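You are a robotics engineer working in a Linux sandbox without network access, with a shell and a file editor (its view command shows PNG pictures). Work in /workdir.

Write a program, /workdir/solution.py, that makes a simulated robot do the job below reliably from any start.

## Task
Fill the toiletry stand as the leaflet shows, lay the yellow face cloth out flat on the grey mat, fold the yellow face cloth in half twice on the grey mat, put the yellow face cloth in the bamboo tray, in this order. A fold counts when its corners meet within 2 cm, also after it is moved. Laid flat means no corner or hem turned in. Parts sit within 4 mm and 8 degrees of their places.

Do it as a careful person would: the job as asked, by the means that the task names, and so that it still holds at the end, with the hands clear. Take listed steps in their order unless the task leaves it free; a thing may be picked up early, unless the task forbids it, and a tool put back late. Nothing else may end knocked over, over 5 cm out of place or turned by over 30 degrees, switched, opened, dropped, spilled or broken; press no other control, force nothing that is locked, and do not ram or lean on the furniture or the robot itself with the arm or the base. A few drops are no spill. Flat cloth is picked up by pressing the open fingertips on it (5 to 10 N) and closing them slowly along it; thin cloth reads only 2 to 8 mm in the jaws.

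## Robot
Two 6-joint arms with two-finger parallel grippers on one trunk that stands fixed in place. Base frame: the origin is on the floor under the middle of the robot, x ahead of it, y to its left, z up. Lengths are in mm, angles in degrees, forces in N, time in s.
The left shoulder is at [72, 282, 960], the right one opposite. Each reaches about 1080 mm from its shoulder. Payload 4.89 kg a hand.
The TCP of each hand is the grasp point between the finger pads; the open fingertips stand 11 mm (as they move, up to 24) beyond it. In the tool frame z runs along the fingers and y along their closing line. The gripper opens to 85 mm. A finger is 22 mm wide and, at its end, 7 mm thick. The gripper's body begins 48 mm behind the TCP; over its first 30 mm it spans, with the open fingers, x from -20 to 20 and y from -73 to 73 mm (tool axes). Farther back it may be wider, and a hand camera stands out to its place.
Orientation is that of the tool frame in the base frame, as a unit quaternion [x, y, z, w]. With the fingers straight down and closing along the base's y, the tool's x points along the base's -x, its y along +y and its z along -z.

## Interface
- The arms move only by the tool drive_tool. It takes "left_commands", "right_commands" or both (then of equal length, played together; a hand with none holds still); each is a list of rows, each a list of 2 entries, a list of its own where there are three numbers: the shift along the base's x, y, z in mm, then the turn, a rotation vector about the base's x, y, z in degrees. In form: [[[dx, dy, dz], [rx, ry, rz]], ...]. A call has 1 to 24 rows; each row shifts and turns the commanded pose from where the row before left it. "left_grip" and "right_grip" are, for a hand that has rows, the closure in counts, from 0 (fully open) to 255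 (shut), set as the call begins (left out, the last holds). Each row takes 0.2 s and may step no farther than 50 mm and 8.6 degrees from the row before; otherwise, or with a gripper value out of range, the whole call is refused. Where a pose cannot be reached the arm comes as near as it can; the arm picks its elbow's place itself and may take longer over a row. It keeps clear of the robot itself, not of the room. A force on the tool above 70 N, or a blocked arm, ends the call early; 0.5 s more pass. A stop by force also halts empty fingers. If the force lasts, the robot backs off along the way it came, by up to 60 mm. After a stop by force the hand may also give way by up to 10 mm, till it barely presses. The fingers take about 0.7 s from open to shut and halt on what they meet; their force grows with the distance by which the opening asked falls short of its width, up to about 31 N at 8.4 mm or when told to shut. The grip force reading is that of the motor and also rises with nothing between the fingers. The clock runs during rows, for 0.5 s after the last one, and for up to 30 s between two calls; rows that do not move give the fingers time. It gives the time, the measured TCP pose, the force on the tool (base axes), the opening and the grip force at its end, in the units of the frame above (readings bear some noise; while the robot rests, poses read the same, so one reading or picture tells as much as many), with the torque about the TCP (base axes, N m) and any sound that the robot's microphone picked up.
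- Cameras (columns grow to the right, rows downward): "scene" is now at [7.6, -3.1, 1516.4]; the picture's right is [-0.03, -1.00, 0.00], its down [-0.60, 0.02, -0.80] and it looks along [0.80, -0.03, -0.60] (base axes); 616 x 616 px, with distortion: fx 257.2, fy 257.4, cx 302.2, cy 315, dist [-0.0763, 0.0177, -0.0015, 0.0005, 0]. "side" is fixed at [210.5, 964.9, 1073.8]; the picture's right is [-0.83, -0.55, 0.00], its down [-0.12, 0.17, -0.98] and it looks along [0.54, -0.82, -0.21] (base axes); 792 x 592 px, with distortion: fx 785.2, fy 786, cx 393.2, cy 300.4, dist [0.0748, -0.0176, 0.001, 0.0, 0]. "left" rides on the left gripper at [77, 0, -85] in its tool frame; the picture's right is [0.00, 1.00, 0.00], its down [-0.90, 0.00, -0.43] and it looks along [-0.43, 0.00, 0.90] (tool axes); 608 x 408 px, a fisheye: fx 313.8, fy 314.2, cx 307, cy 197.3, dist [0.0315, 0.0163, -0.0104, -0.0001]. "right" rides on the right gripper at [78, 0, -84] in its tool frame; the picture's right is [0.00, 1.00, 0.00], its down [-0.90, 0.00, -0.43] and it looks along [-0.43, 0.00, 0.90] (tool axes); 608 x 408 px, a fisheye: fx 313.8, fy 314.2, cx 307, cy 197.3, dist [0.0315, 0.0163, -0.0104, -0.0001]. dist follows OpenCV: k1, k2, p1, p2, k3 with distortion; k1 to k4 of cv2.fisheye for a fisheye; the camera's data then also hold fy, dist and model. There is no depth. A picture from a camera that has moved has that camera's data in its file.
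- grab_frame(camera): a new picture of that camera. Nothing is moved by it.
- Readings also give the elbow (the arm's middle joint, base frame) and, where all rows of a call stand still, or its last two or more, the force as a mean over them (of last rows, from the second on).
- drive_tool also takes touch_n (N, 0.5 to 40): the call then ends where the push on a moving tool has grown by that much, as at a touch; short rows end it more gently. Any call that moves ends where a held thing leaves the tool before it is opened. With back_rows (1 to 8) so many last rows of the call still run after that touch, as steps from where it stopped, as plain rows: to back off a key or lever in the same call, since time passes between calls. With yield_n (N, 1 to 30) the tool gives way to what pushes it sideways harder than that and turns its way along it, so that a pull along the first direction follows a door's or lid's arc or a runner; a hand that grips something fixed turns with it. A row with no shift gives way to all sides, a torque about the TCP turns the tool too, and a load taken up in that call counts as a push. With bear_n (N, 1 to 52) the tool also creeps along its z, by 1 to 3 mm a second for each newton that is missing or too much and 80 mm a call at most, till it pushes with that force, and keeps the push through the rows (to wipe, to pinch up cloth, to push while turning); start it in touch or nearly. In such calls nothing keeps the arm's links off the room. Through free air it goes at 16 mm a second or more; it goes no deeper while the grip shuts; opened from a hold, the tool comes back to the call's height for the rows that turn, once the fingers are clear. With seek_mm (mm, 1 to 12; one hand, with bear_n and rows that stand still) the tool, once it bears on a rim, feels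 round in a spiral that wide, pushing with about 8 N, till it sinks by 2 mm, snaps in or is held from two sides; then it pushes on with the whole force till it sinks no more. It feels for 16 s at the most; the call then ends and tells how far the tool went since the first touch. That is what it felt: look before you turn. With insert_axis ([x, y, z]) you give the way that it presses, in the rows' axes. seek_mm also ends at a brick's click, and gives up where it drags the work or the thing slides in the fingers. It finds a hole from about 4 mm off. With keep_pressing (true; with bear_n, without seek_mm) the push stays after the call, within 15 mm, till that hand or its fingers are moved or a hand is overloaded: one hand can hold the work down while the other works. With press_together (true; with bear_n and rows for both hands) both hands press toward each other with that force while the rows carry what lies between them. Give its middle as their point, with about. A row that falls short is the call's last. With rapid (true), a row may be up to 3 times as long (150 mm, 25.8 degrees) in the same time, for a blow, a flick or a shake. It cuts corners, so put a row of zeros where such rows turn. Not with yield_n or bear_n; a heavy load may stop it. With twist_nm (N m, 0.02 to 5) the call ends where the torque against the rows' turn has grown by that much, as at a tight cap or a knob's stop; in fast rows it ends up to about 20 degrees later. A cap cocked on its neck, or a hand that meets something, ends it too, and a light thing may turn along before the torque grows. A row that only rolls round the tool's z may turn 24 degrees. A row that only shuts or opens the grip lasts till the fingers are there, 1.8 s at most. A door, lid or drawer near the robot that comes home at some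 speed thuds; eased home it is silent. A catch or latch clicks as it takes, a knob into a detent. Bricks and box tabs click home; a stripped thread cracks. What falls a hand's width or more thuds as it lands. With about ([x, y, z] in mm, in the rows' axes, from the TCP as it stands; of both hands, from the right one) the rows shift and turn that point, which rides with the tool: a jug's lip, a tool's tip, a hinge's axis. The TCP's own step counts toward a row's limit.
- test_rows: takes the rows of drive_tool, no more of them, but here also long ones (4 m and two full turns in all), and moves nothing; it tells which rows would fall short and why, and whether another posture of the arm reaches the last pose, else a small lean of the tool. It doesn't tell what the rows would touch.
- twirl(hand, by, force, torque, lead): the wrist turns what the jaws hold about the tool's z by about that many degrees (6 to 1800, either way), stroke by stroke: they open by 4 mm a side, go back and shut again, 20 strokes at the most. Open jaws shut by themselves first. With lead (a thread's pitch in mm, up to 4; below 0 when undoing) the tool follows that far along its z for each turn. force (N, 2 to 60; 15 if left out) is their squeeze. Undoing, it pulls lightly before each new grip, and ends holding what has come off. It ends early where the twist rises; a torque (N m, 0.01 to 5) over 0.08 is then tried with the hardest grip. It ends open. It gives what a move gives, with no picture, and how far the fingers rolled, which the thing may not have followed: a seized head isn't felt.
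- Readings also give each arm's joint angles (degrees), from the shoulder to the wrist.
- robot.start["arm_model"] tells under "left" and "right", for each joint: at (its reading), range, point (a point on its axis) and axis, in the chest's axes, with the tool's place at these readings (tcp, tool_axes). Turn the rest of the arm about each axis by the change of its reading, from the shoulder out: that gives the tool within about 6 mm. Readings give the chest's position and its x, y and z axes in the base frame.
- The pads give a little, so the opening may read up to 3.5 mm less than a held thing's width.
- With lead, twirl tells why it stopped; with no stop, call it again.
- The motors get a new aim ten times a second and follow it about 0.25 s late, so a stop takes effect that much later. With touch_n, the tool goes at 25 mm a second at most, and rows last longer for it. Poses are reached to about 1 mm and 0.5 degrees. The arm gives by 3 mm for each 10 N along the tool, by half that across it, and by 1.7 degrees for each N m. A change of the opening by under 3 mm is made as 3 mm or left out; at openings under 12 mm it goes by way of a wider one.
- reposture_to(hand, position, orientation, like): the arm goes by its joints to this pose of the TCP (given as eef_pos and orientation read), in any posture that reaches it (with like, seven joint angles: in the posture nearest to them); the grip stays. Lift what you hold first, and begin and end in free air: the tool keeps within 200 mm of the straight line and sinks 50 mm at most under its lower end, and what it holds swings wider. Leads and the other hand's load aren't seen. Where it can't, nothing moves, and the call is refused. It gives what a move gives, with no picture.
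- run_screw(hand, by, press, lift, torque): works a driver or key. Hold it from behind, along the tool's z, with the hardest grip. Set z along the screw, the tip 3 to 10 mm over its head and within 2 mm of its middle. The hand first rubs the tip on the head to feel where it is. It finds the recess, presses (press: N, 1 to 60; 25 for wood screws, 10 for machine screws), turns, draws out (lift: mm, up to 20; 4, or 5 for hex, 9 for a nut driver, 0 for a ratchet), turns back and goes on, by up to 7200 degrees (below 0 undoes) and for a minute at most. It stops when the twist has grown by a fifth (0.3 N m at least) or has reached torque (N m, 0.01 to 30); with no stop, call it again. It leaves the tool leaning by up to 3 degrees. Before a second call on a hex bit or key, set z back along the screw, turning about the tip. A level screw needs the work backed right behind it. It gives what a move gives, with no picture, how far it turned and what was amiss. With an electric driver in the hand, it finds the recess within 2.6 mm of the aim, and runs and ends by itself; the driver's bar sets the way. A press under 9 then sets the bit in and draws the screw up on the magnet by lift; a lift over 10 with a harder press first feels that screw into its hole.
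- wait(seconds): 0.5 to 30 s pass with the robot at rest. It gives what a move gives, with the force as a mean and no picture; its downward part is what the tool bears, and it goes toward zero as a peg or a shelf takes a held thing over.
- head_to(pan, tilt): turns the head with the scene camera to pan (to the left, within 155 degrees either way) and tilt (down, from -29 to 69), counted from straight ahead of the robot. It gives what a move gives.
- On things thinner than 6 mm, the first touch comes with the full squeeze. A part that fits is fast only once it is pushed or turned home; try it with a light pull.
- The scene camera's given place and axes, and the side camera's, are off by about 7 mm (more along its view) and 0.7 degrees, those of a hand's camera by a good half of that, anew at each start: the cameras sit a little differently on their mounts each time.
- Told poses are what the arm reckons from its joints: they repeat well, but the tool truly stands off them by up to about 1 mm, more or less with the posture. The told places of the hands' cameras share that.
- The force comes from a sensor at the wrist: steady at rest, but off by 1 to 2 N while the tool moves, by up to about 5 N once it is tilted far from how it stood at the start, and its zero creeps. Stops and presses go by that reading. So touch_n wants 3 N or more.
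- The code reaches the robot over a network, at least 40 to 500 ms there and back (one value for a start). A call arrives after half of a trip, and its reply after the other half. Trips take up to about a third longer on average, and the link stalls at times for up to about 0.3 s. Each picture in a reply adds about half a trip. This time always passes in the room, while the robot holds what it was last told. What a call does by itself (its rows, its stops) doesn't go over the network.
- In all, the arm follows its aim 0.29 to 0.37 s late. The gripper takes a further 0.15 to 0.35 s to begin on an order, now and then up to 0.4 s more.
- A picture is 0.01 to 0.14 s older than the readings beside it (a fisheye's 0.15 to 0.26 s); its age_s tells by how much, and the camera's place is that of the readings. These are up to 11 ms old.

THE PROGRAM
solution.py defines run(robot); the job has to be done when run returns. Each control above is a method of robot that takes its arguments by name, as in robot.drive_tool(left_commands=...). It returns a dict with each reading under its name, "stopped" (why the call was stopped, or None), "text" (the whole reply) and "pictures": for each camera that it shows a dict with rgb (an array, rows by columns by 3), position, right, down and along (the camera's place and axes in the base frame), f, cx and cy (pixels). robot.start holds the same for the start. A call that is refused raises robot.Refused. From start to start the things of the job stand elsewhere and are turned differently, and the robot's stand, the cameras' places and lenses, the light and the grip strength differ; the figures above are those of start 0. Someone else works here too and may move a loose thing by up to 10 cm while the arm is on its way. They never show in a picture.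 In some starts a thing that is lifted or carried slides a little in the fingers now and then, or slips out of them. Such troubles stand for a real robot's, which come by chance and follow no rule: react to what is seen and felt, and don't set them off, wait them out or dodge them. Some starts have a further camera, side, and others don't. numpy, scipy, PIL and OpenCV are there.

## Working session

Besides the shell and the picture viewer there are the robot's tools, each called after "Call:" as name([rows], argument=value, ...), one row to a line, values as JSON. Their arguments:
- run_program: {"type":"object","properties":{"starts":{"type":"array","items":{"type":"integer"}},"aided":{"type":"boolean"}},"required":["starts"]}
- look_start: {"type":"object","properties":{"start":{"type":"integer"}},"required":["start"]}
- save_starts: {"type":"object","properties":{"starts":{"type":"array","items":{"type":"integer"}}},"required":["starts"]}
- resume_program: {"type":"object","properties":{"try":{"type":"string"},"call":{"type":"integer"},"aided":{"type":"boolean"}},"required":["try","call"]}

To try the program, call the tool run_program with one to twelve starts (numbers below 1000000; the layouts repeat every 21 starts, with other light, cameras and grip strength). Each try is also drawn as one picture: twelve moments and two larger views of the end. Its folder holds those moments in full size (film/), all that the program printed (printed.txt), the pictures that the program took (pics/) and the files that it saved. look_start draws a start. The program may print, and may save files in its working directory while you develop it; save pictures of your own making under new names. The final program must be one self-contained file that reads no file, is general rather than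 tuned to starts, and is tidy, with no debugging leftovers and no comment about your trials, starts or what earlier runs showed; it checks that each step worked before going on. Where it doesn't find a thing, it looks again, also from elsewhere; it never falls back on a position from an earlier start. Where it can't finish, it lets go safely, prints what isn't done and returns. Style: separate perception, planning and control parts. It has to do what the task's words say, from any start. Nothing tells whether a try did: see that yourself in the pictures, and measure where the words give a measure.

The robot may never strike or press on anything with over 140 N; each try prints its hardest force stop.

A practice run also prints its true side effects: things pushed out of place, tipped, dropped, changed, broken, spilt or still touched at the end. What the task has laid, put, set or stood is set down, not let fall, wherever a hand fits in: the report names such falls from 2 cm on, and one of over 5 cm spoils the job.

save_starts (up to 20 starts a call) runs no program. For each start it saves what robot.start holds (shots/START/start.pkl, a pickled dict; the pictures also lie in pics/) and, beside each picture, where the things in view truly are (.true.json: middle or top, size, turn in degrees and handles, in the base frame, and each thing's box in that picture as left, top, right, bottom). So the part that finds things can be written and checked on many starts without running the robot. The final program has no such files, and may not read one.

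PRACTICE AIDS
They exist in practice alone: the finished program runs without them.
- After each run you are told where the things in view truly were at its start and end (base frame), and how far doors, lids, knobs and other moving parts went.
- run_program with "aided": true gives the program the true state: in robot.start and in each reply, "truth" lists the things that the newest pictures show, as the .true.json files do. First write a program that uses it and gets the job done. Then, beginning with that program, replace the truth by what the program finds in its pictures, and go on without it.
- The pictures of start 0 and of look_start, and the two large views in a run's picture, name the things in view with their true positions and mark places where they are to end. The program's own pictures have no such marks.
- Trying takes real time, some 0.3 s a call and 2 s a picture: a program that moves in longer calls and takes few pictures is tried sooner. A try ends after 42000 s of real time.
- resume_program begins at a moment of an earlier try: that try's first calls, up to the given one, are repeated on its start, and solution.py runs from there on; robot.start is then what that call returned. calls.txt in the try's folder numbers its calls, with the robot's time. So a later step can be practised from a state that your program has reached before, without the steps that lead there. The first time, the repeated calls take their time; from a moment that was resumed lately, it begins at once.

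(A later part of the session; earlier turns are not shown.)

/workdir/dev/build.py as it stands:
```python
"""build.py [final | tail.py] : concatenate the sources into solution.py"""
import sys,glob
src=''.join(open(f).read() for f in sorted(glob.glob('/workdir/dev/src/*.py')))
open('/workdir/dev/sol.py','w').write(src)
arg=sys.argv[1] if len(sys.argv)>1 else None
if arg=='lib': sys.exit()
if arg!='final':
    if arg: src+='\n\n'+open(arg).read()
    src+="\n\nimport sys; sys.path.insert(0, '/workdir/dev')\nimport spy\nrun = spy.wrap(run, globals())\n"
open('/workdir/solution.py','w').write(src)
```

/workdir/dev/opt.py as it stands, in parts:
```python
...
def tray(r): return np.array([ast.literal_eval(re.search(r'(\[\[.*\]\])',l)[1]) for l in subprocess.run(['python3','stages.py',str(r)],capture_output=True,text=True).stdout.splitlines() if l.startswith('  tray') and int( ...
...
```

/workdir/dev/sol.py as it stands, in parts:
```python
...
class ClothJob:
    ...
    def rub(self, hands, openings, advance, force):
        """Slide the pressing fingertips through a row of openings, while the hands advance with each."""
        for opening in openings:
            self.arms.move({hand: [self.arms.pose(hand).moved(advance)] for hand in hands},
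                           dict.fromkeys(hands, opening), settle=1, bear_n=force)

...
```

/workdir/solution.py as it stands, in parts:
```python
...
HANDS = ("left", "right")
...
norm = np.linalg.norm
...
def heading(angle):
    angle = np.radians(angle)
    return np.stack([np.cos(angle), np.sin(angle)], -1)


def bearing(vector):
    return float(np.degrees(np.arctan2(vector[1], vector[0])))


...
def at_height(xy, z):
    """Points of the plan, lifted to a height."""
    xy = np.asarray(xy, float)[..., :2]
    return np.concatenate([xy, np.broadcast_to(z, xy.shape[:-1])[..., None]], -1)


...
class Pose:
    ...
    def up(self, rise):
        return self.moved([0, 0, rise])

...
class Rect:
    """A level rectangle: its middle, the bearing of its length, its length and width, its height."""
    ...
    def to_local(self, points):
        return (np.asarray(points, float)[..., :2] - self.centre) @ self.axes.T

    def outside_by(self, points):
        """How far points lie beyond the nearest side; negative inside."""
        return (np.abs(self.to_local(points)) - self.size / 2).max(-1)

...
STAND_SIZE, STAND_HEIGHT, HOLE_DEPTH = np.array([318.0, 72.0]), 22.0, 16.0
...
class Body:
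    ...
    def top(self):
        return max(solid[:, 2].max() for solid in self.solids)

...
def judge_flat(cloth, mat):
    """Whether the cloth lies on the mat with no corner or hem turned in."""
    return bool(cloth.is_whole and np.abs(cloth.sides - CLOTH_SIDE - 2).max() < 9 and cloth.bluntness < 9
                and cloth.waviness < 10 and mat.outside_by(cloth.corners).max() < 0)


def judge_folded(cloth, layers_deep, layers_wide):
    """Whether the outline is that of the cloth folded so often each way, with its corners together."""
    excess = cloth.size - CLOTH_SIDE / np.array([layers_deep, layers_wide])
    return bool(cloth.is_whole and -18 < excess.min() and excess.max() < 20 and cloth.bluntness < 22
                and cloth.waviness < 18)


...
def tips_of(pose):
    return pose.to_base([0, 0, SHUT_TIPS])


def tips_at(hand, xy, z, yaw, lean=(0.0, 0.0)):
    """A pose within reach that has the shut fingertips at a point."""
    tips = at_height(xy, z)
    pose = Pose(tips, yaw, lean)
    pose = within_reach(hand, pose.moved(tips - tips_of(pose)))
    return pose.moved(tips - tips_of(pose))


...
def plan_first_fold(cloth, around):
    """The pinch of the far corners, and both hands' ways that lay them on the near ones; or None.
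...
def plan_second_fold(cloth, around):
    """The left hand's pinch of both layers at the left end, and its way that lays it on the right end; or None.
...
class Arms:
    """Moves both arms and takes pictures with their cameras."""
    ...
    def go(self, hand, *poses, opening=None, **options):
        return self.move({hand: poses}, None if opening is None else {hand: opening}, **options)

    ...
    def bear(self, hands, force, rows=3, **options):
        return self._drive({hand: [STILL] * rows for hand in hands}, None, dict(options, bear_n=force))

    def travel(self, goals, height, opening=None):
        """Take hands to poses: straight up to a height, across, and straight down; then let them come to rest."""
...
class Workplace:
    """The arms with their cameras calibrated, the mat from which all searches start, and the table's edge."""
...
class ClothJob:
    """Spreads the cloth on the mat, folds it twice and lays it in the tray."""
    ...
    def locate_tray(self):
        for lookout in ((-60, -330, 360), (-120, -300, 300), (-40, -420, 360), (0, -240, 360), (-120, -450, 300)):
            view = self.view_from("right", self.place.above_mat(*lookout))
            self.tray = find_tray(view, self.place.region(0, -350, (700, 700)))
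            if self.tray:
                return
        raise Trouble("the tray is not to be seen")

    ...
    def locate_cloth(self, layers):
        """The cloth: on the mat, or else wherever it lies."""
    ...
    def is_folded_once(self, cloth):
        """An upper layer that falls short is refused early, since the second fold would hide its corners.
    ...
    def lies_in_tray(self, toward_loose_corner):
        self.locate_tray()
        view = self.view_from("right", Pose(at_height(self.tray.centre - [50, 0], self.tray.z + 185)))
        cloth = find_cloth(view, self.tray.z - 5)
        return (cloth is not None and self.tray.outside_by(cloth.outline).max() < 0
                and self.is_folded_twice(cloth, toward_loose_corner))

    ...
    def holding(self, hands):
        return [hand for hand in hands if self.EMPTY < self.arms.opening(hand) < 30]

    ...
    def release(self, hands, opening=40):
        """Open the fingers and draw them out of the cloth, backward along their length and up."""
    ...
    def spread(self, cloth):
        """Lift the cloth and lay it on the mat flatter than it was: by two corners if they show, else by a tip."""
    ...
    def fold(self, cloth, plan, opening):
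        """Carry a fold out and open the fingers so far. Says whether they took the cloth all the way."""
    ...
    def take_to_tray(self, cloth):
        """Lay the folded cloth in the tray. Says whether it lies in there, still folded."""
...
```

```bash
cd /workdir/runs; for d in 115_*; do echo "== $d"; grep "^R " $d/log.txt | cut -c1-110; done | head -130; cat ../dev/spy.py | head -80
```

```text
== 115_start148
R flat [3, 2, 1, 0] [0, 1, 0, 0]
R fold2   xy 15 3d 24 [[1, -10, 5], [4, -13, 10], [14, -4, 19]] z0 746 top 779
R  g d    xy 14 3d 22 [[2, -11, 5], [3, -14, 10], [11, -4, 19]] z0 746 top 776
R  g d    xy 16 3d 22 [[2, -11, 5], [3, -16, 10], [9, -8, 18]] z0 746 top 775
R flat [0, 1, 2, 3] [2, 3, 0, 4]
R fold2   xy 10 3d 19 [[0, -4, 6], [0, -8, 11], [1, 2, 19]] z0 746 top 781
R  g y    xy 15 3d 20 [[0, -5, 6], [-2, -10, 11], [-1, 5, 19]] z0 746 top 779
R  g d    xy 18 3d 21 [[0, -2, 6], [-2, -6, 11], [4, 11, 17]] z0 746 top 780
R tray0   xy 18 3d 23 [[-3, -5, 5], [-8, -6, 10], [-13, 10, 16]] z0 749 top 784
== 115_start149
R flat [3, 2, 1, 0] [0, 0, 0, 0]
R fold2   xy 16 3d 25 [[0, -6, 5], [2, -16, 10], [4, -2, 25]] z0 746 top 779
R  g y    xy 18 3d 21 [[0, -6, 5], [2, -17, 10], [3, 1, 20]] z0 746 top 779
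R  g d    xy 19 3d 21 [[-3, -10, 4], [-2, -19, 9], [0, -2, 17]] z0 746 top 779
R flat [1, 2, 3, 0] [15, 0, 12, 0]
R fold2   xy 12 3d 23 [[2, -9, 6], [5, -11, 11], [4, -6, 22]] z0 748 top 772
R  g d    xy 13 3d 18 [[3, -9, 6], [5, -8, 12], [-5, 1, 17]] z0 747 top 776
R  g y    xy 14 3d 18 [[4, -10, 6], [5, -9, 11], [-6, 0, 17]] z0 747 top 777
R tray1   xy 18 3d 19 [[5, -11, 5], [10, -11, 10], [-4, 1, 16]] z0 751 top 777
== 115_start150
R flat [3, 2, 1, 0] [0, 1, 1, 0]
R fold2   xy 13 3d 22 [[1, -8, 5], [-2, -13, 10], [4, -2, 22]] z0 746 top 777
R  g d    xy 13 3d 21 [[3, -6, 5], [-3, -13, 9], [2, -3, 21]] z0 746 top 776
R  g y    xy 15 3d 19 [[2, -7, 5], [-3, -15, 9], [-1, 0, 19]] z0 746 top 775
R tray1   xy 16 3d 22 [[3, -9, 4], [2, -15, 9], [0, -4, 22]] z0 749 top 785
== 115_start151
R flat [3, 2, 1, 0] [0, 1, 1, 0]
R fold2   xy 12 3d 25 [[2, -9, 5], [0, -12, 10], [8, -4, 23]] z0 746 top 777
R  g y    xy 13 3d 22 [[3, -9, 5], [0, -11, 10], [8, -1, 21]] z0 746 top 778
R  g x    xy 11 3d 22 [[3, -8, 5], [-1, -9, 10], [8, -3, 20]] z0 746 top 776
== 115_start152
R flat [3, 2, 1, 0] [0, 1, 1, 0]
R fold2   xy 12 3d 26 [[1, -5, 5], [-1, -9, 11], [2, 3, 26]] z0 746 top 779
R  g d    xy 18 3d 22 [[3, -5, 5], [-1, -11, 10], [4, 6, 21]] z0 746 top 779
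R  g d    xy 11 3d 20 [[2, -4, 5], [-4, -8, 11], [0, 2, 20]] z0 746 top 779
== 115_start153
R flat [3, 2, 1, 0] [0, 1, 3, 0]
R fold2   xy 14 3d 24 [[1, -11, 5], [-1, -14, 10], [2, -3, 24]] z0 746 top 779
R  g y    xy 17 3d 20 [[2, -11, 5], [-1, -15, 10], [2, 2, 20]] z0 746 top 778
R  g d    xy 16 3d 19 [[4, -6, 2], [-2, -16, 4], [-1, -3, 18]] z0 746 top 777
R tray0   xy 24 3d 27 [[1, -7, 4], [-17, -3, 6], [-15, 10, 17]] z0 743 top 806
== 115_start154
R flat [3, 2, 1, 0] [0, 0, 6, 0]
R fold2   xy 16 3d 24 [[1, -7, 5], [5, -15, 9], [11, -3, 21]] z0 746 top 777
R  g d    xy 15 3d 20 [[1, -7, 5], [3, -15, 10], [7, -3, 19]] z0 746 top 776
R  g y    xy 18 3d 20 [[2, -7, 5], [3, -16, 10], [1, 2, 19]] z0 746 top 775
R flat [2, 3, 0, 1] [2, 8, 3, 11]
R fold2   xy  9 3d 16 [[7, -5, 3], [6, -7, 13], [1, 0, 13]] z0 746 top 783
R  g y    xy 13 3d 17 [[7, -7, 3], [6, -11, 11], [-1, -5, 15]] z0 746 top 783
R  g x    xy 26 3d 31 [[21, -5, 1], [6, -10, 19], [-5, -2, 17]] z0 748 top 783
R tray0   xy 40 3d 41 [[28, -7, 1], [-1, -5, 16], [-10, 9, 8]] z0 749 top 782
== 115_start155
R flat [3, 2, 1, 0] [0, 0, 5, 0]
R fold2   xy 11 3d 19 [[0, -1, 6], [1, -7, 12], [2, 4, 18]] z0 746 top 780
R  g y    xy 14 3d 18 [[-1, -2, 6], [2, -8, 12], [-2, 5, 17]] z0 746 top 778
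R  g x    xy 10 3d 17 [[-2, -3, 6], [0, -9, 11], [0, 1, 17]] z0 746 top 778
R flat [2, 3, 0, 1] [1, 9, 0, 0]
R fold2   xy 14 3d 22 [[-3, -5, 5], [0, -13, 9], [-2, 1, 22]] z0 746 top 781
R  g d    xy 12 3d 17 [[-4, -5, 5], [-1, -12, 9], [-1, 0, 17]] z0 746 top 779
R  g d    xy 13 3d 16 [[-4, -6, 6], [1, -12, 7], [-4, 0, 15]] z0 746 top 779
R tray0   xy 18 3d 20 [[-5, -6, 5], [-2, -11, 9], [-6, 7, 16]] z0 749 top 783
== 115_start156
R flat [3, 2, 1, 0] [0, 3, 1, 0]
R fold2   xy 15 3d 23 [[0, -6, 5], [2, -15, 10], [8, -3, 21]] z0 746 top 780
R  g d    xy 14 3d 21 [[0, -7, 5], [1, -14, 10], [6, -5, 19]] z0 746 top 778
R  g d    xy 21 3d 22 [[0, -8, 5], [0, -17, 10], [-7, 3, 16]] z0 746 top 781
R flat [0, 3, 2, 1] [0, 3, 0, 0]
R fold2   xy 14 3d 28 [[1, -4, 5], [2, -14, 12], [0, -2, 28]] z0 746 top 777
R  g y    xy 15 3d 20 [[1, -5, 5], [2, -15, 11], [0, -4, 20]] z0 746 top 778
R  g d    xy 12 3d 18 [[1, -3, 5], [2, -12, 11], [0, -2, 18]] z0 746 top 778
R tray0   xy 23 3d 28 [[-3, -5, 6], [-7, -11, 11], [-19, 9, 18]] z0 749 top 779
== 115_start157
R flat [3, 2, 1, 0] [0, 0, 2, 0]
R fold2   xy 14 3d 23 [[1, -7, 6], [-1, -14, 11], [5, -2, 22]] z0 746 top 781
R  g y    xy 15 3d 20 [[1, -8, 5], [0, -15, 11], [4, -1, 20]] z0 746 top 779
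R  g d    xy 12 3d 19 [[1, -8, 5], [-2, -12, 11], [2, -1, 19]] z0 746 top 779
== 115_start158
R flat [3, 2, 1, 0] [0, 0, 0, 0]
R fold2   xy 13 3d 23 [[1, -9, 5], [1, -13, 11], [7, -4, 22]] z0 746 top 777
R  g d    xy 16 3d 20 [[3, -7, 4], [-2, -16, 8], [3, -7, 19]] z0 746 top 775
R  g y    xy 16 3d 19 [[3, -7, 4], [-2, -16, 8], [-1, -6, 18]] z0 746 top 776
R flat [2, 1, 0, 3] [0, 6, 0, 8]
R fold2   xy 16 3d 20 [[0, -5, 5], [-3, -10, 11], [3, 5, 19]] z0 746 top 776
R  g y    xy 15 3d 19 [[0, -5, 5], [-3, -10, 11], [4, 3, 18]] z0 746 top 774
R  g x    xy 14 3d 21 [[1, -5, 5], [-2, -10, 11], [-5, 4, 20]] z0 746 top 772
R tray0   xy 17 3d 24 [[1, -10, 5], [-1, -11, 11], [-6, 5, 22]] z0 749 top 775
== 115_start159
R flat [3, 2, 1, 0] [0, 0, 1, 0]
R fold2   xy 13 3d 26 [[2, -13, 5], [-1, -10, 10], [7, -7, 24]] z0 746 top 778
R  g y    xy 13 3d 22 [[2, -13, 5], [-1, -11, 10], [5, -5, 21]] z0 746 top 778
R  g x    xy 14 3d 21 [[3, -14, 5], [-2, -11, 10], [7, -7, 18]] z0 746 top 778
R flat [1, 2, 3, 0] [1, 4, 9, 0]
R fold2   xy 31 3d 31 [[29, -11, 5], [20, -3, 13], [7, 0, 20]] z0 747 top 785
R  g d    xy 31 3d 31 [[29, -11, 5], [20, -3, 13], [7, 0, 20]] z0 747 top 785
R  g d    xy 31 3d 31 [[29, -11, 5], [20, -3, 13], [7, 0, 20]] z0 747 top 785
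R tray0   xy 36 3d 39 [[31, -9, 3], [18, -2, 10], [-3, 4, 16]] z0 752 top 778
"""Development only: logs calls, saves views with the truth."""
import sys,pickle,time,functools,traceback,os
import numpy as np
np.set_printoptions(precision=1,suppress=True,linewidth=200)
CUR=None
def where(skip=('_drive','drive_tool','grab_frame','move','go','look','set_opening','bear','traced','align','call','travel','view_from','move_held')):
    f=sys._getframe(2)
    while f and (f.f_code.co_name in skip or f.f_code.co_name.startswith('<')): f=f.f_back
    return f.f_code.co_name.replace('ends_at','gap_at') if f else '?'
class Spy:
    def __init__(s,robot,G):
        s.r=robot; s.G=G; s.start=robot.start; s.Refused=robot.Refused; s.n=0; s.state=robot.start; s.truth={}; s.note(robot.start); s.arms=None
    def note(s,o):
        for t in o.get('truth') or []:
            if 'centre' in t or t['name']=='grey mat':
                old=s.truth.get(t['name']); s.truth[t['name']]=t
                if old and 'centre' in t and 'cloth' not in t['name'] and (np.linalg.norm(np.array(old['centre'])-t['centre'])>2.5 or abs(old.get('tilt',0)-t.get('tilt',0))>2):
                    print('      T',t['name'],t['centre'],'tilt',t.get('tilt'))
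                if 'cloth' in t['name'] and (not old or np.abs(np.array(old['own_corners'])-t['own_corners']).max()>1.5):
                    print('      C',np.array(t['own_corners']).astype(int).tolist(),t['lies_open'],int(t['top_z']))
    def call(s,name,kw):
        t=time.time(); o=getattr(s.r,name)(**kw); s.n+=1; s.state=o
        txt=f"[{s.n}] {where()} t={o['t']:.0f}"
        for h in ('left','right'):
            if h+'_commands' in kw or kw.get('hand')==h:
                P=s.G['Pose'].from_reading(o[h+'_eef_pos'],o[h+'_orientation'],0)
                txt+=f" {h[0].upper()}{P.pos} y{P.yaw:.0f} l{P.lean.round().astype(int)} F{np.array(o[h+'_ft_force']).round().astype(int)} w{o[h+'_grip_width']} g{o[h+'_gripper_force']:.0f}"
        txt+=''.join(f' {k}={v}' for k,v in kw.items() if 'commands' not in k and 'grip' not in k)
        if o.get('stopped'): txt+=' STOP '+o['stopped'].replace('stopped in ','').replace('the force on the tool changed by as much as was asked','touch').split(';')[0][:90]
        if o.get('sound'): txt+=' SOUND '+str(o['sound'])[:60]
        if 'seek_mm' in kw or os.environ.get('FULL'): txt+=' TEXT '+o['text'][:300].replace('\n',' | ')
        print(txt); s.note(o); return o
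    def drive_tool(s,**kw): return s.call('drive_tool',kw)
    def wait(s,**kw): return s.call('wait',kw)
    def reposture_to(s,**kw): return s.call('reposture_to',kw)
    def test_rows(s,**kw): s.n+=1; return s.r.test_rows(**kw)
    def grab_frame(s,camera):
        o=s.r.grab_frame(camera=camera); s.n+=1; w=where(); s.note(o)
        if camera in('left','right'):
            d=dict(picture=o['pictures'][camera],hand=camera,pos=s.state[camera+'_eef_pos'],quat=s.state[camera+'_orientation'],opening=s.state[camera+'_grip_width'],truth=o.get('truth'),known=dict(s.truth))
            if s.arms: d.update(mount=s.arms.mount[camera],white=s.arms.white[camera],mat=s.arms.mat and (s.arms.mat.centre,s.arms.mat.yaw,s.arms.mat.size,s.arms.mat.z))
            pickle.dump(d,open(f'v{s.n:03d}_{w}.pkl','wb'))
        print(f'[{s.n}] look {camera} {w}')
        return o
def short(v):
    if isinstance(v,np.ndarray): return str(v) if v.size<13 else f'<{v.shape}>'
    if isinstance(v,(float,np.floating)): return f'{v:.2f}'
    if isinstance(v,(list,tuple)): return '('+', '.join(short(x) for x in v[:8])+')'
    if isinstance(v,dict): return '{'+', '.join(f'{short(k)}:{short(x)}' for k,x in v.items())+'}'
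    n=type(v).__name__
    if n=='Pose': return f'Pose({v.pos} y{v.yaw:.0f} l{v.lean.round()})'
    if n=='Part': return v.name
    if n=='Tip': return f'Tip({v.pos} a{v.angle:.0f} f{v.flaw:.1f})'
    if n=='Cloth': return f'Cloth({v.size} b{v.bluntness:.1f} w{v.waviness:.1f} whole={v.is_whole} {v.corners.round().astype(int).tolist()})' if v.bluntness<30 else f'Cloth(at {v.centre} whole={v.is_whole})'
    if hasattr(v,'__dataclass_fields__'): return n+'('+', '.join(short(getattr(v,k)) for k in v.__dataclass_fields__)+')'
    return str(v)
def wrap(run,G):
    def wrapped(robot):
        global CUR
        out=sys.stdout; sys.stdout=open('log.txt','w',buffering=1)
        CUR=s=Spy(robot,G)
        init=G['Arms'].__init__
        def init2(a,*x,**k): init(a,*x,**k); s.arms=a
        G['Arms'].__init__=init2
        def trace(f,name):
            @functools.wraps(f)
            def traced(*a,**k):
                t=time.process_time(); r=f(*a,**k); dt=time.process_time()-t
                if name=='find_layer_ends': print('   > find_corner_gap %.2f'%(np.inf if r is None else np.linalg.norm(r[:,None]-r,axis=2).max()))
                print(f'   > {name} {short(r)[:330]}'+(f' ({dt:.1f}s)' if dt>.5 else '')); return r
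            return traced
        for name,f in list(G.items()):
            if callable(f) and name.startswith(('find_','plan_','calibrate','fit_stand','judge_')) and name not in('find_part','plan_tip_pinch','plan_transfer','plan_first_tip'): G[name]=trace(f,name)
        try: run(s)
        except BaseException: traceback.print_exc(file=sys.stdout); print('CRASH',file=out)
        print('END'); sys.stdout=out
    return wrapped
def load(f,S):
    d=pickle.load(open(f,'rb'))
    v=S.View(d['picture'],S.Pose.from_reading(d['pos'],d['quat'],0),d['opening'],np.r_[d.get('mount',np.zeros(6)),0,0][:8],d.get('white',np.ones(3)),S.Rect(*d['mat']) if d.get('mat') else S.Rect(np.array(d['known']['grey mat']['top'][:2]),0.,np.array([348.,358.]),743.) if 'grey mat' in d['known'] else None)
```

```bash
cd /workdir/dev; cat tail_f.py; cat extra.py; sed -n 80,120p spy.py; cat mont.py; ls ../runs/109_start1015 | head -30
```

```text
P=dict(run='089_start1015',share=.35,inset=19,opening=50,squeeze=0,goal=36,lean=9,side=1,tray=0,rel=30,tests='')
ORDER=None
def truth(): return np.array(spy.CUR.truth['yellow face cloth']['own_corners'])
def report(tag,yaw=0):
    c=truth()[ORDER]; d=c-c[0]; d[:,:2]=d[:,:2]@heading(yaw+np.array([0,90])).T; D=c[:,None]-c[None]
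    print('R %-7s xy %2.0f 3d %2.0f'%(tag,norm(D[...,:2],axis=2).max(),norm(D,axis=2).max()),d[1:].round().astype(int).tolist(),'z0',int(c[0,2]),'top',int(spy.CUR.truth['yellow face cloth']['top_z']))
def side(j,c=None):
    c=truth()[:,:2].mean(0) if c is None else c
    for yaw,back,h,lean,off in ((0,125,35,58,25),(90,120,70,45,-35)):
        pose=Pose(at_height(c-back*heading(yaw)+off*heading(yaw+90),j.mat.z+h),yaw,lean*heading(yaw)); pose=pose.moved(pose.pos-pose.to_base(CAMERA_PLACE))
        j.view_from('right',pose)
def plan2(cloth,around):
    far_left, near_left, near_right, far_right = cloth.corners; s=P['share']
    start, end = (1-s) * near_left + s * far_left, (1-s) * near_right + s * far_right
    way = unit(end - start); o=P['opening']
    pose = tips_at("left", start + P['inset'] * way, around.mat.z + 11, yaws_closing_along(way, 0)[0]+P.get('skew',0), P['lean'] * way)
    arc = P.get('arc',((0.16, 30, -6), (0.2, 70, 0), (0.5, 105, 10), (0.8, 80, 24), (0.95, 45, 30), (1, 21, 30)))
    return (Pinch({"left": pose}, o, tuple(np.linspace(o,16,4)[1:]), at_height(P.get('adv',7.3*(o-16)/34) * way, 0)),
            {"left": fold_way("left", pose, end - P['goal'] * way + left_of(way), around.mat.z, arc)})
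def run(robot):
    global ORDER
    P.update(spy.variant())
    j=spy.resumed(globals(),robot,P['run']); a=j.arms; m=j.mat
    cloth=j.locate_cloth(2); c=truth(); R=np.argsort(c[:,1]); r,l=R[:2],R[2:]
    ORDER=np.r_[r[np.argsort(c[r,2])],l[np.argsort(-c[l,2])]]
    def peek(c,back=130,h=35):
        pose=Pose(at_height(c-[back,0],j.mat.z+h),0,58*heading(0)); pose=pose.moved(pose.pos-pose.to_base(CAMERA_PLACE))
        def side(): a.travel({'right':pose},j.safe_height,85); a.look('right')
        side()
    if P.get('peek'): peek(c[l[0],:2]-[0,35])
    so=a.set_opening
    a.set_opening=lambda hands,opening,**k: so(hands,max(opening,P['squeeze']),**k)
    if P.get('hold'):
        rel=j.release
        def release(*x): a.state=a.robot.wait(seconds=P['hold']); rel(*x)
        j.release=release
    j.fold(cloth,plan2(cloth,j.around),P['rel']); a.set_opening=so
    cloth=j.locate_cloth(4); report('fold2')
    if P['side']: side(j)
    exec(open('/workdir/dev/extra.py').read(),globals()); extra(j,cloth)
    if P['tray']:
        cloth=j.locate_cloth(4); j.take_to_tray(cloth); report('tray',j.tray.yaw)
        for t in P.get('after',()): stroke(j,**t)
        j.lies_in_tray(np.array([-1.,-1.]))
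def smooth(j,force=3,close=4,dx=20,inset=5,o=40,pull=6,yaw=None,z=None,see=0,hold=0):
    a=j.arms; m=j.mat; z=z or m.z; yaw=yaw or 0
    top=truth()[ORDER][3]; way=heading(yaw+90)
    pose=tips_at('right',top[:2]+dx*heading(yaw)+(inset+o/2+3.5)*way,z+21,yaw)
    j.stand_aside(['left']); a.travel({'right':pose.up(40)},j.safe_height,o)
    a.go('right',pose.up(-4),step=4,touch_n=3); a.bear(['right'],force)
    ops=np.linspace(o,close,4)
    if close<o:
        for op in ops[1:]: a.go('right',a.pose('right').moved(at_height(way*(o-close)/6,0)),opening=op,settle=1,bear_n=force)
        if hold: a.set_opening(['right'],0); a.state=a.robot.wait(seconds=hold)
        report('closed',yaw); print('R w',a.opening('right'))
        for op in ops[-2::-1]: a.go('right',a.pose('right').moved(at_height(-way*(o-close)/6,0)),opening=op,settle=1,bear_n=force)
        report('opened',yaw)
    if pull: a.go('right',a.pose('right').moved(at_height(-way*pull,0)),step=2,settle=1,bear_n=force); report('pulled',yaw)
    a.go('right',a.pose('right').up(50),step=10)
    report('done',yaw)
    if see: side(j)
def extra(j,cloth):
    for t in P['tests']: smooth(j,**t)
def stroke(j,force=4,pull=6,dx=30,inset=25,o=20,tray=1):
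    a=j.arms; yaw=j.tray.yaw if tray else 0; z=j.tray.z if tray else j.mat.z+20
    top=truth()[ORDER][3]; way=heading(yaw+90)
    pose=tips_at('right',top[:2]+dx*heading(yaw)+inset*way,z,yaw-90)
    j.stand_aside(['left']); a.travel({'right':pose.up(30)},j.safe_height,o)
    a.go('right',pose.up(-4),step=4,touch_n=3); a.bear(['right'],force)
    a.go('right',a.pose('right').moved(at_height(-way*pull,0)),step=2,settle=1,bear_n=force)
    a.go('right',a.pose('right').up(50),step=10)
    report('p%d'%pull,yaw)
    v=S.View(d['picture'],S.Pose.from_reading(d['pos'],d['quat'],0),d['opening'],np.r_[d.get('mount',np.zeros(6)),0,0][:8],d.get('white',np.ones(3)),S.Rect(*d['mat']) if d.get('mat') else S.Rect(np.array(d['known']['grey mat']['top'][:2]),0.,np.array([348.,358.]),743.) if 'grey mat' in d['known'] else None)
    v.truth={t['name']:t for t in d['truth'] or [] if 'centre' in t or t['name']=='grey mat'}; v.known=d['known']; v.hand=d['hand']; v.file=f
    return v
def variant():
    import fcntl
    with open('/workdir/dev/queue.txt','r+') as f:
        fcntl.flock(f,fcntl.LOCK_EX); L=f.read().splitlines(); f.seek(0); f.truncate(); f.write('\n'.join(L[1:]))
    v=eval('dict('+L[0]+')'); print('VARIANT',v); return v
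def resumed(G,robot,run):
    """a ClothJob with the calibration of an earlier run"""
    import glob
    D=[pickle.load(open(f,'rb')) for f in sorted(glob.glob(f'/workdir/runs/{run}/v*.pkl'))[13:]]
    arms=G['Arms'](robot)
    for d in D: arms.mount[d['hand']]=d['mount']; arms.white[d['hand']]=d['white']
    K=D[-1]['known']; Rect=G['Rect']; p=G['Workplace'].__new__(G['Workplace']); p.arms=arms; p.table_z=740.
    p.mat=Rect(np.array(K['grey mat']['top'][:2]),0.,np.array([348.,358.]),743.)
    arms.mat=p.mat; p.edge=G['Edge'](p.mat.centre-[205,0],np.array([1.,0]))
    t=K['toiletry stand']; st=Rect(np.array(t['centre'][:2]),t['yaw']+90,G['STAND_SIZE'],762.)
    j=G['ClothJob'](p,[G['seated'](q,st) for q in G['LEAFLET_ORDER']],st)
    t=K['bamboo tray']; j.tray=Rect(np.array(t['centre'][:2]),t['yaw']+90,G['TRAY_SIZE'],766.)
    return j
import sys,cv2,numpy as np
def mont(fs,cols,scale=1.0,out='/tmp/m.png'):
    ims=[cv2.imread(f) if isinstance(f,str) else f for f in fs]
    h=max(i.shape[0] for i in ims);w=max(i.shape[1] for i in ims)
    ims=[np.pad(i,((0,h-i.shape[0]),(0,w-i.shape[1]),(0,0))) for i in ims]
    while len(ims)%cols: ims.append(ims[0]*0)
    m=np.vstack([np.hstack(ims[i:i+cols]) for i in range(0,len(ims),cols)])
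    if scale!=1: m=cv2.resize(m,None,fx=scale,fy=scale,interpolation=cv2.INTER_CUBIC if scale>1 else cv2.INTER_AREA)
    cv2.imwrite(out,m)
if __name__=='__main__':
    mont(sys.argv[3:],int(sys.argv[1]),float(sys.argv[2]))
calls.txt
film
film.png
log.txt
pics
printed.txt
solution.py
v002_locate_cloth.pkl
v004_pinch.pkl
v017_locate_cloth.pkl
v019_locate_cloth.pkl
v026_locate_tray.pkl
v028_pick_folded.pkl
v040_locate_tray.pkl
v042_lies_in_tray.pkl
v044_gap_at.pkl
v062_locate_tray.pkl
v064_lies_in_tray.pkl
v066_gap_at.pkl
```

```bash
cd /workdir/dev; cat > tail_i.py <<'EOF'
import os
START=int(os.getcwd().split('start')[1]); ORDER=None
def truth(): return np.array(spy.CUR.truth['yellow face cloth']['own_corners'])
def report(tag,yaw=0):
    c=truth()[ORDER]; d=c-c[0]; d[:,:2]=d[:,:2]@heading(yaw+np.array([0,90])).T; D=c[:,None]-c[None]
    print('R %-7s xy %2.0f 3d %2.0f'%(tag,norm(D[...,:2],axis=2).max(),norm(D,axis=2).max()),d[1:].round().astype(int).tolist(),'z0',int(c[0,2]),'top',int(spy.CUR.truth['yellow face cloth']['top_z']))
_st=ClothJob.stretch
ClothJob.stretch=lambda self,manner:_st(self,'over' if manner=='away' else manner)
_gv=ClothJob.give_up_hold
def gv(self):
    if len(self.holding(HANDS))==2 and all(tips_of(self.arms.pose(h))[2]<self.mat.z+20 for h in HANDS): self.release(HANDS,25)
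    else: _gv(self)
ClothJob.give_up_hold=gv
def gather(j,mode,close,pull,force=3,o=40):
    a=j.arms; yaw=j.tray.yaw; top=truth()[ORDER][3]
    way=heading(yaw+(90 if mode=='y' else 45)); at=top[:2]+(20*heading(yaw)+28.5*way if mode=='y' else 31.5*way)
    pose=tips_at('right',at,j.tray.z,bearing(way)-90)
    a.travel({'right':pose.up(30)},j.safe_height,o)
    a.go('right',pose.up(-4),step=4,touch_n=3); a.bear(['right'],force)
    ops=np.linspace(o,close,4); adv=at_height(way*(o-close)/6,0)
    j.rub(['right'],ops[1:],adv,force); j.rub(['right'],ops[-2::-1],-adv-at_height(way*pull/3,0),force)
    a.go('right',a.pose('right').up(50),step=10,settle=2)
    report(' g%s%d/%d'%(mode,close,pull),yaw)
def run(robot):
    global ORDER
    place = Workplace(Arms(robot)); K=spy.CUR.truth
    t=K['toiletry stand']; st=Rect(np.array(t['centre'][:2]),t['yaw']+90,STAND_SIZE,762.)
    self = ClothJob(place, [], st); self.locate_tray(); folds=0; m=self.mat; n=START
    while self.arms.state['t']<680:
        cloth = self.locate_cloth(layers=2 ** folds)
        if folds == 2 and judge_folded(cloth, 2, 2):
            report('fold2')
            if self.arms.state['t']>400:
                ok=self.take_to_tray(cloth); report('tray%d'%ok,self.tray.yaw)
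                if self.tray.outside_by(truth()).max()<0:
                    for _ in range(2): gather(self,*(('y',4,6),('d',4,6),('y',12,4),('d',12,4))[n%4])
                    self.lies_in_tray(np.array([-1.,-1.]))
                break
            folds = 0
        elif folds and judge_folded(cloth, 2, 1):
            c=truth()[ORDER]; ok=self.is_folded_once(cloth)
            print('R half',ok,(c[1]-c[0]).astype(int).tolist(),(c[2]-c[3]).astype(int).tolist(),(c[:,2]-746).astype(int).tolist())
            folds = 1 + self.fold(cloth, plan_second_fold(cloth, self.around), 30)
        elif judge_flat(cloth, self.mat):
            c=truth(); f=c[:,:2]-c[:,:2].mean(0); ORDER=[int(np.argmax(f@s)) for s in ((-1,-1),(1,-1),(1,1),(-1,1))]
            print('R flat',ORDER,(c[ORDER,2]-746).astype(int).tolist(),spy.CUR.truth['yellow face cloth']['lies_open'],'t',int(self.arms.state['t']),'at',m.to_local(cloth.centre).round())
            self.shunned, self.stretchings = [], 0
            folds = int(self.fold(cloth, plan_first_fold(cloth, self.around), 25))
        elif self.arms.state['t']>560: break
        else:
            folds = 0
            self.spread(cloth)
    print('Done')
EOF
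python3 build.py tail_i.py; python3 -c "import ast;ast.parse(open('/workdir/solution.py').read())"
```

```text
(no output)
```

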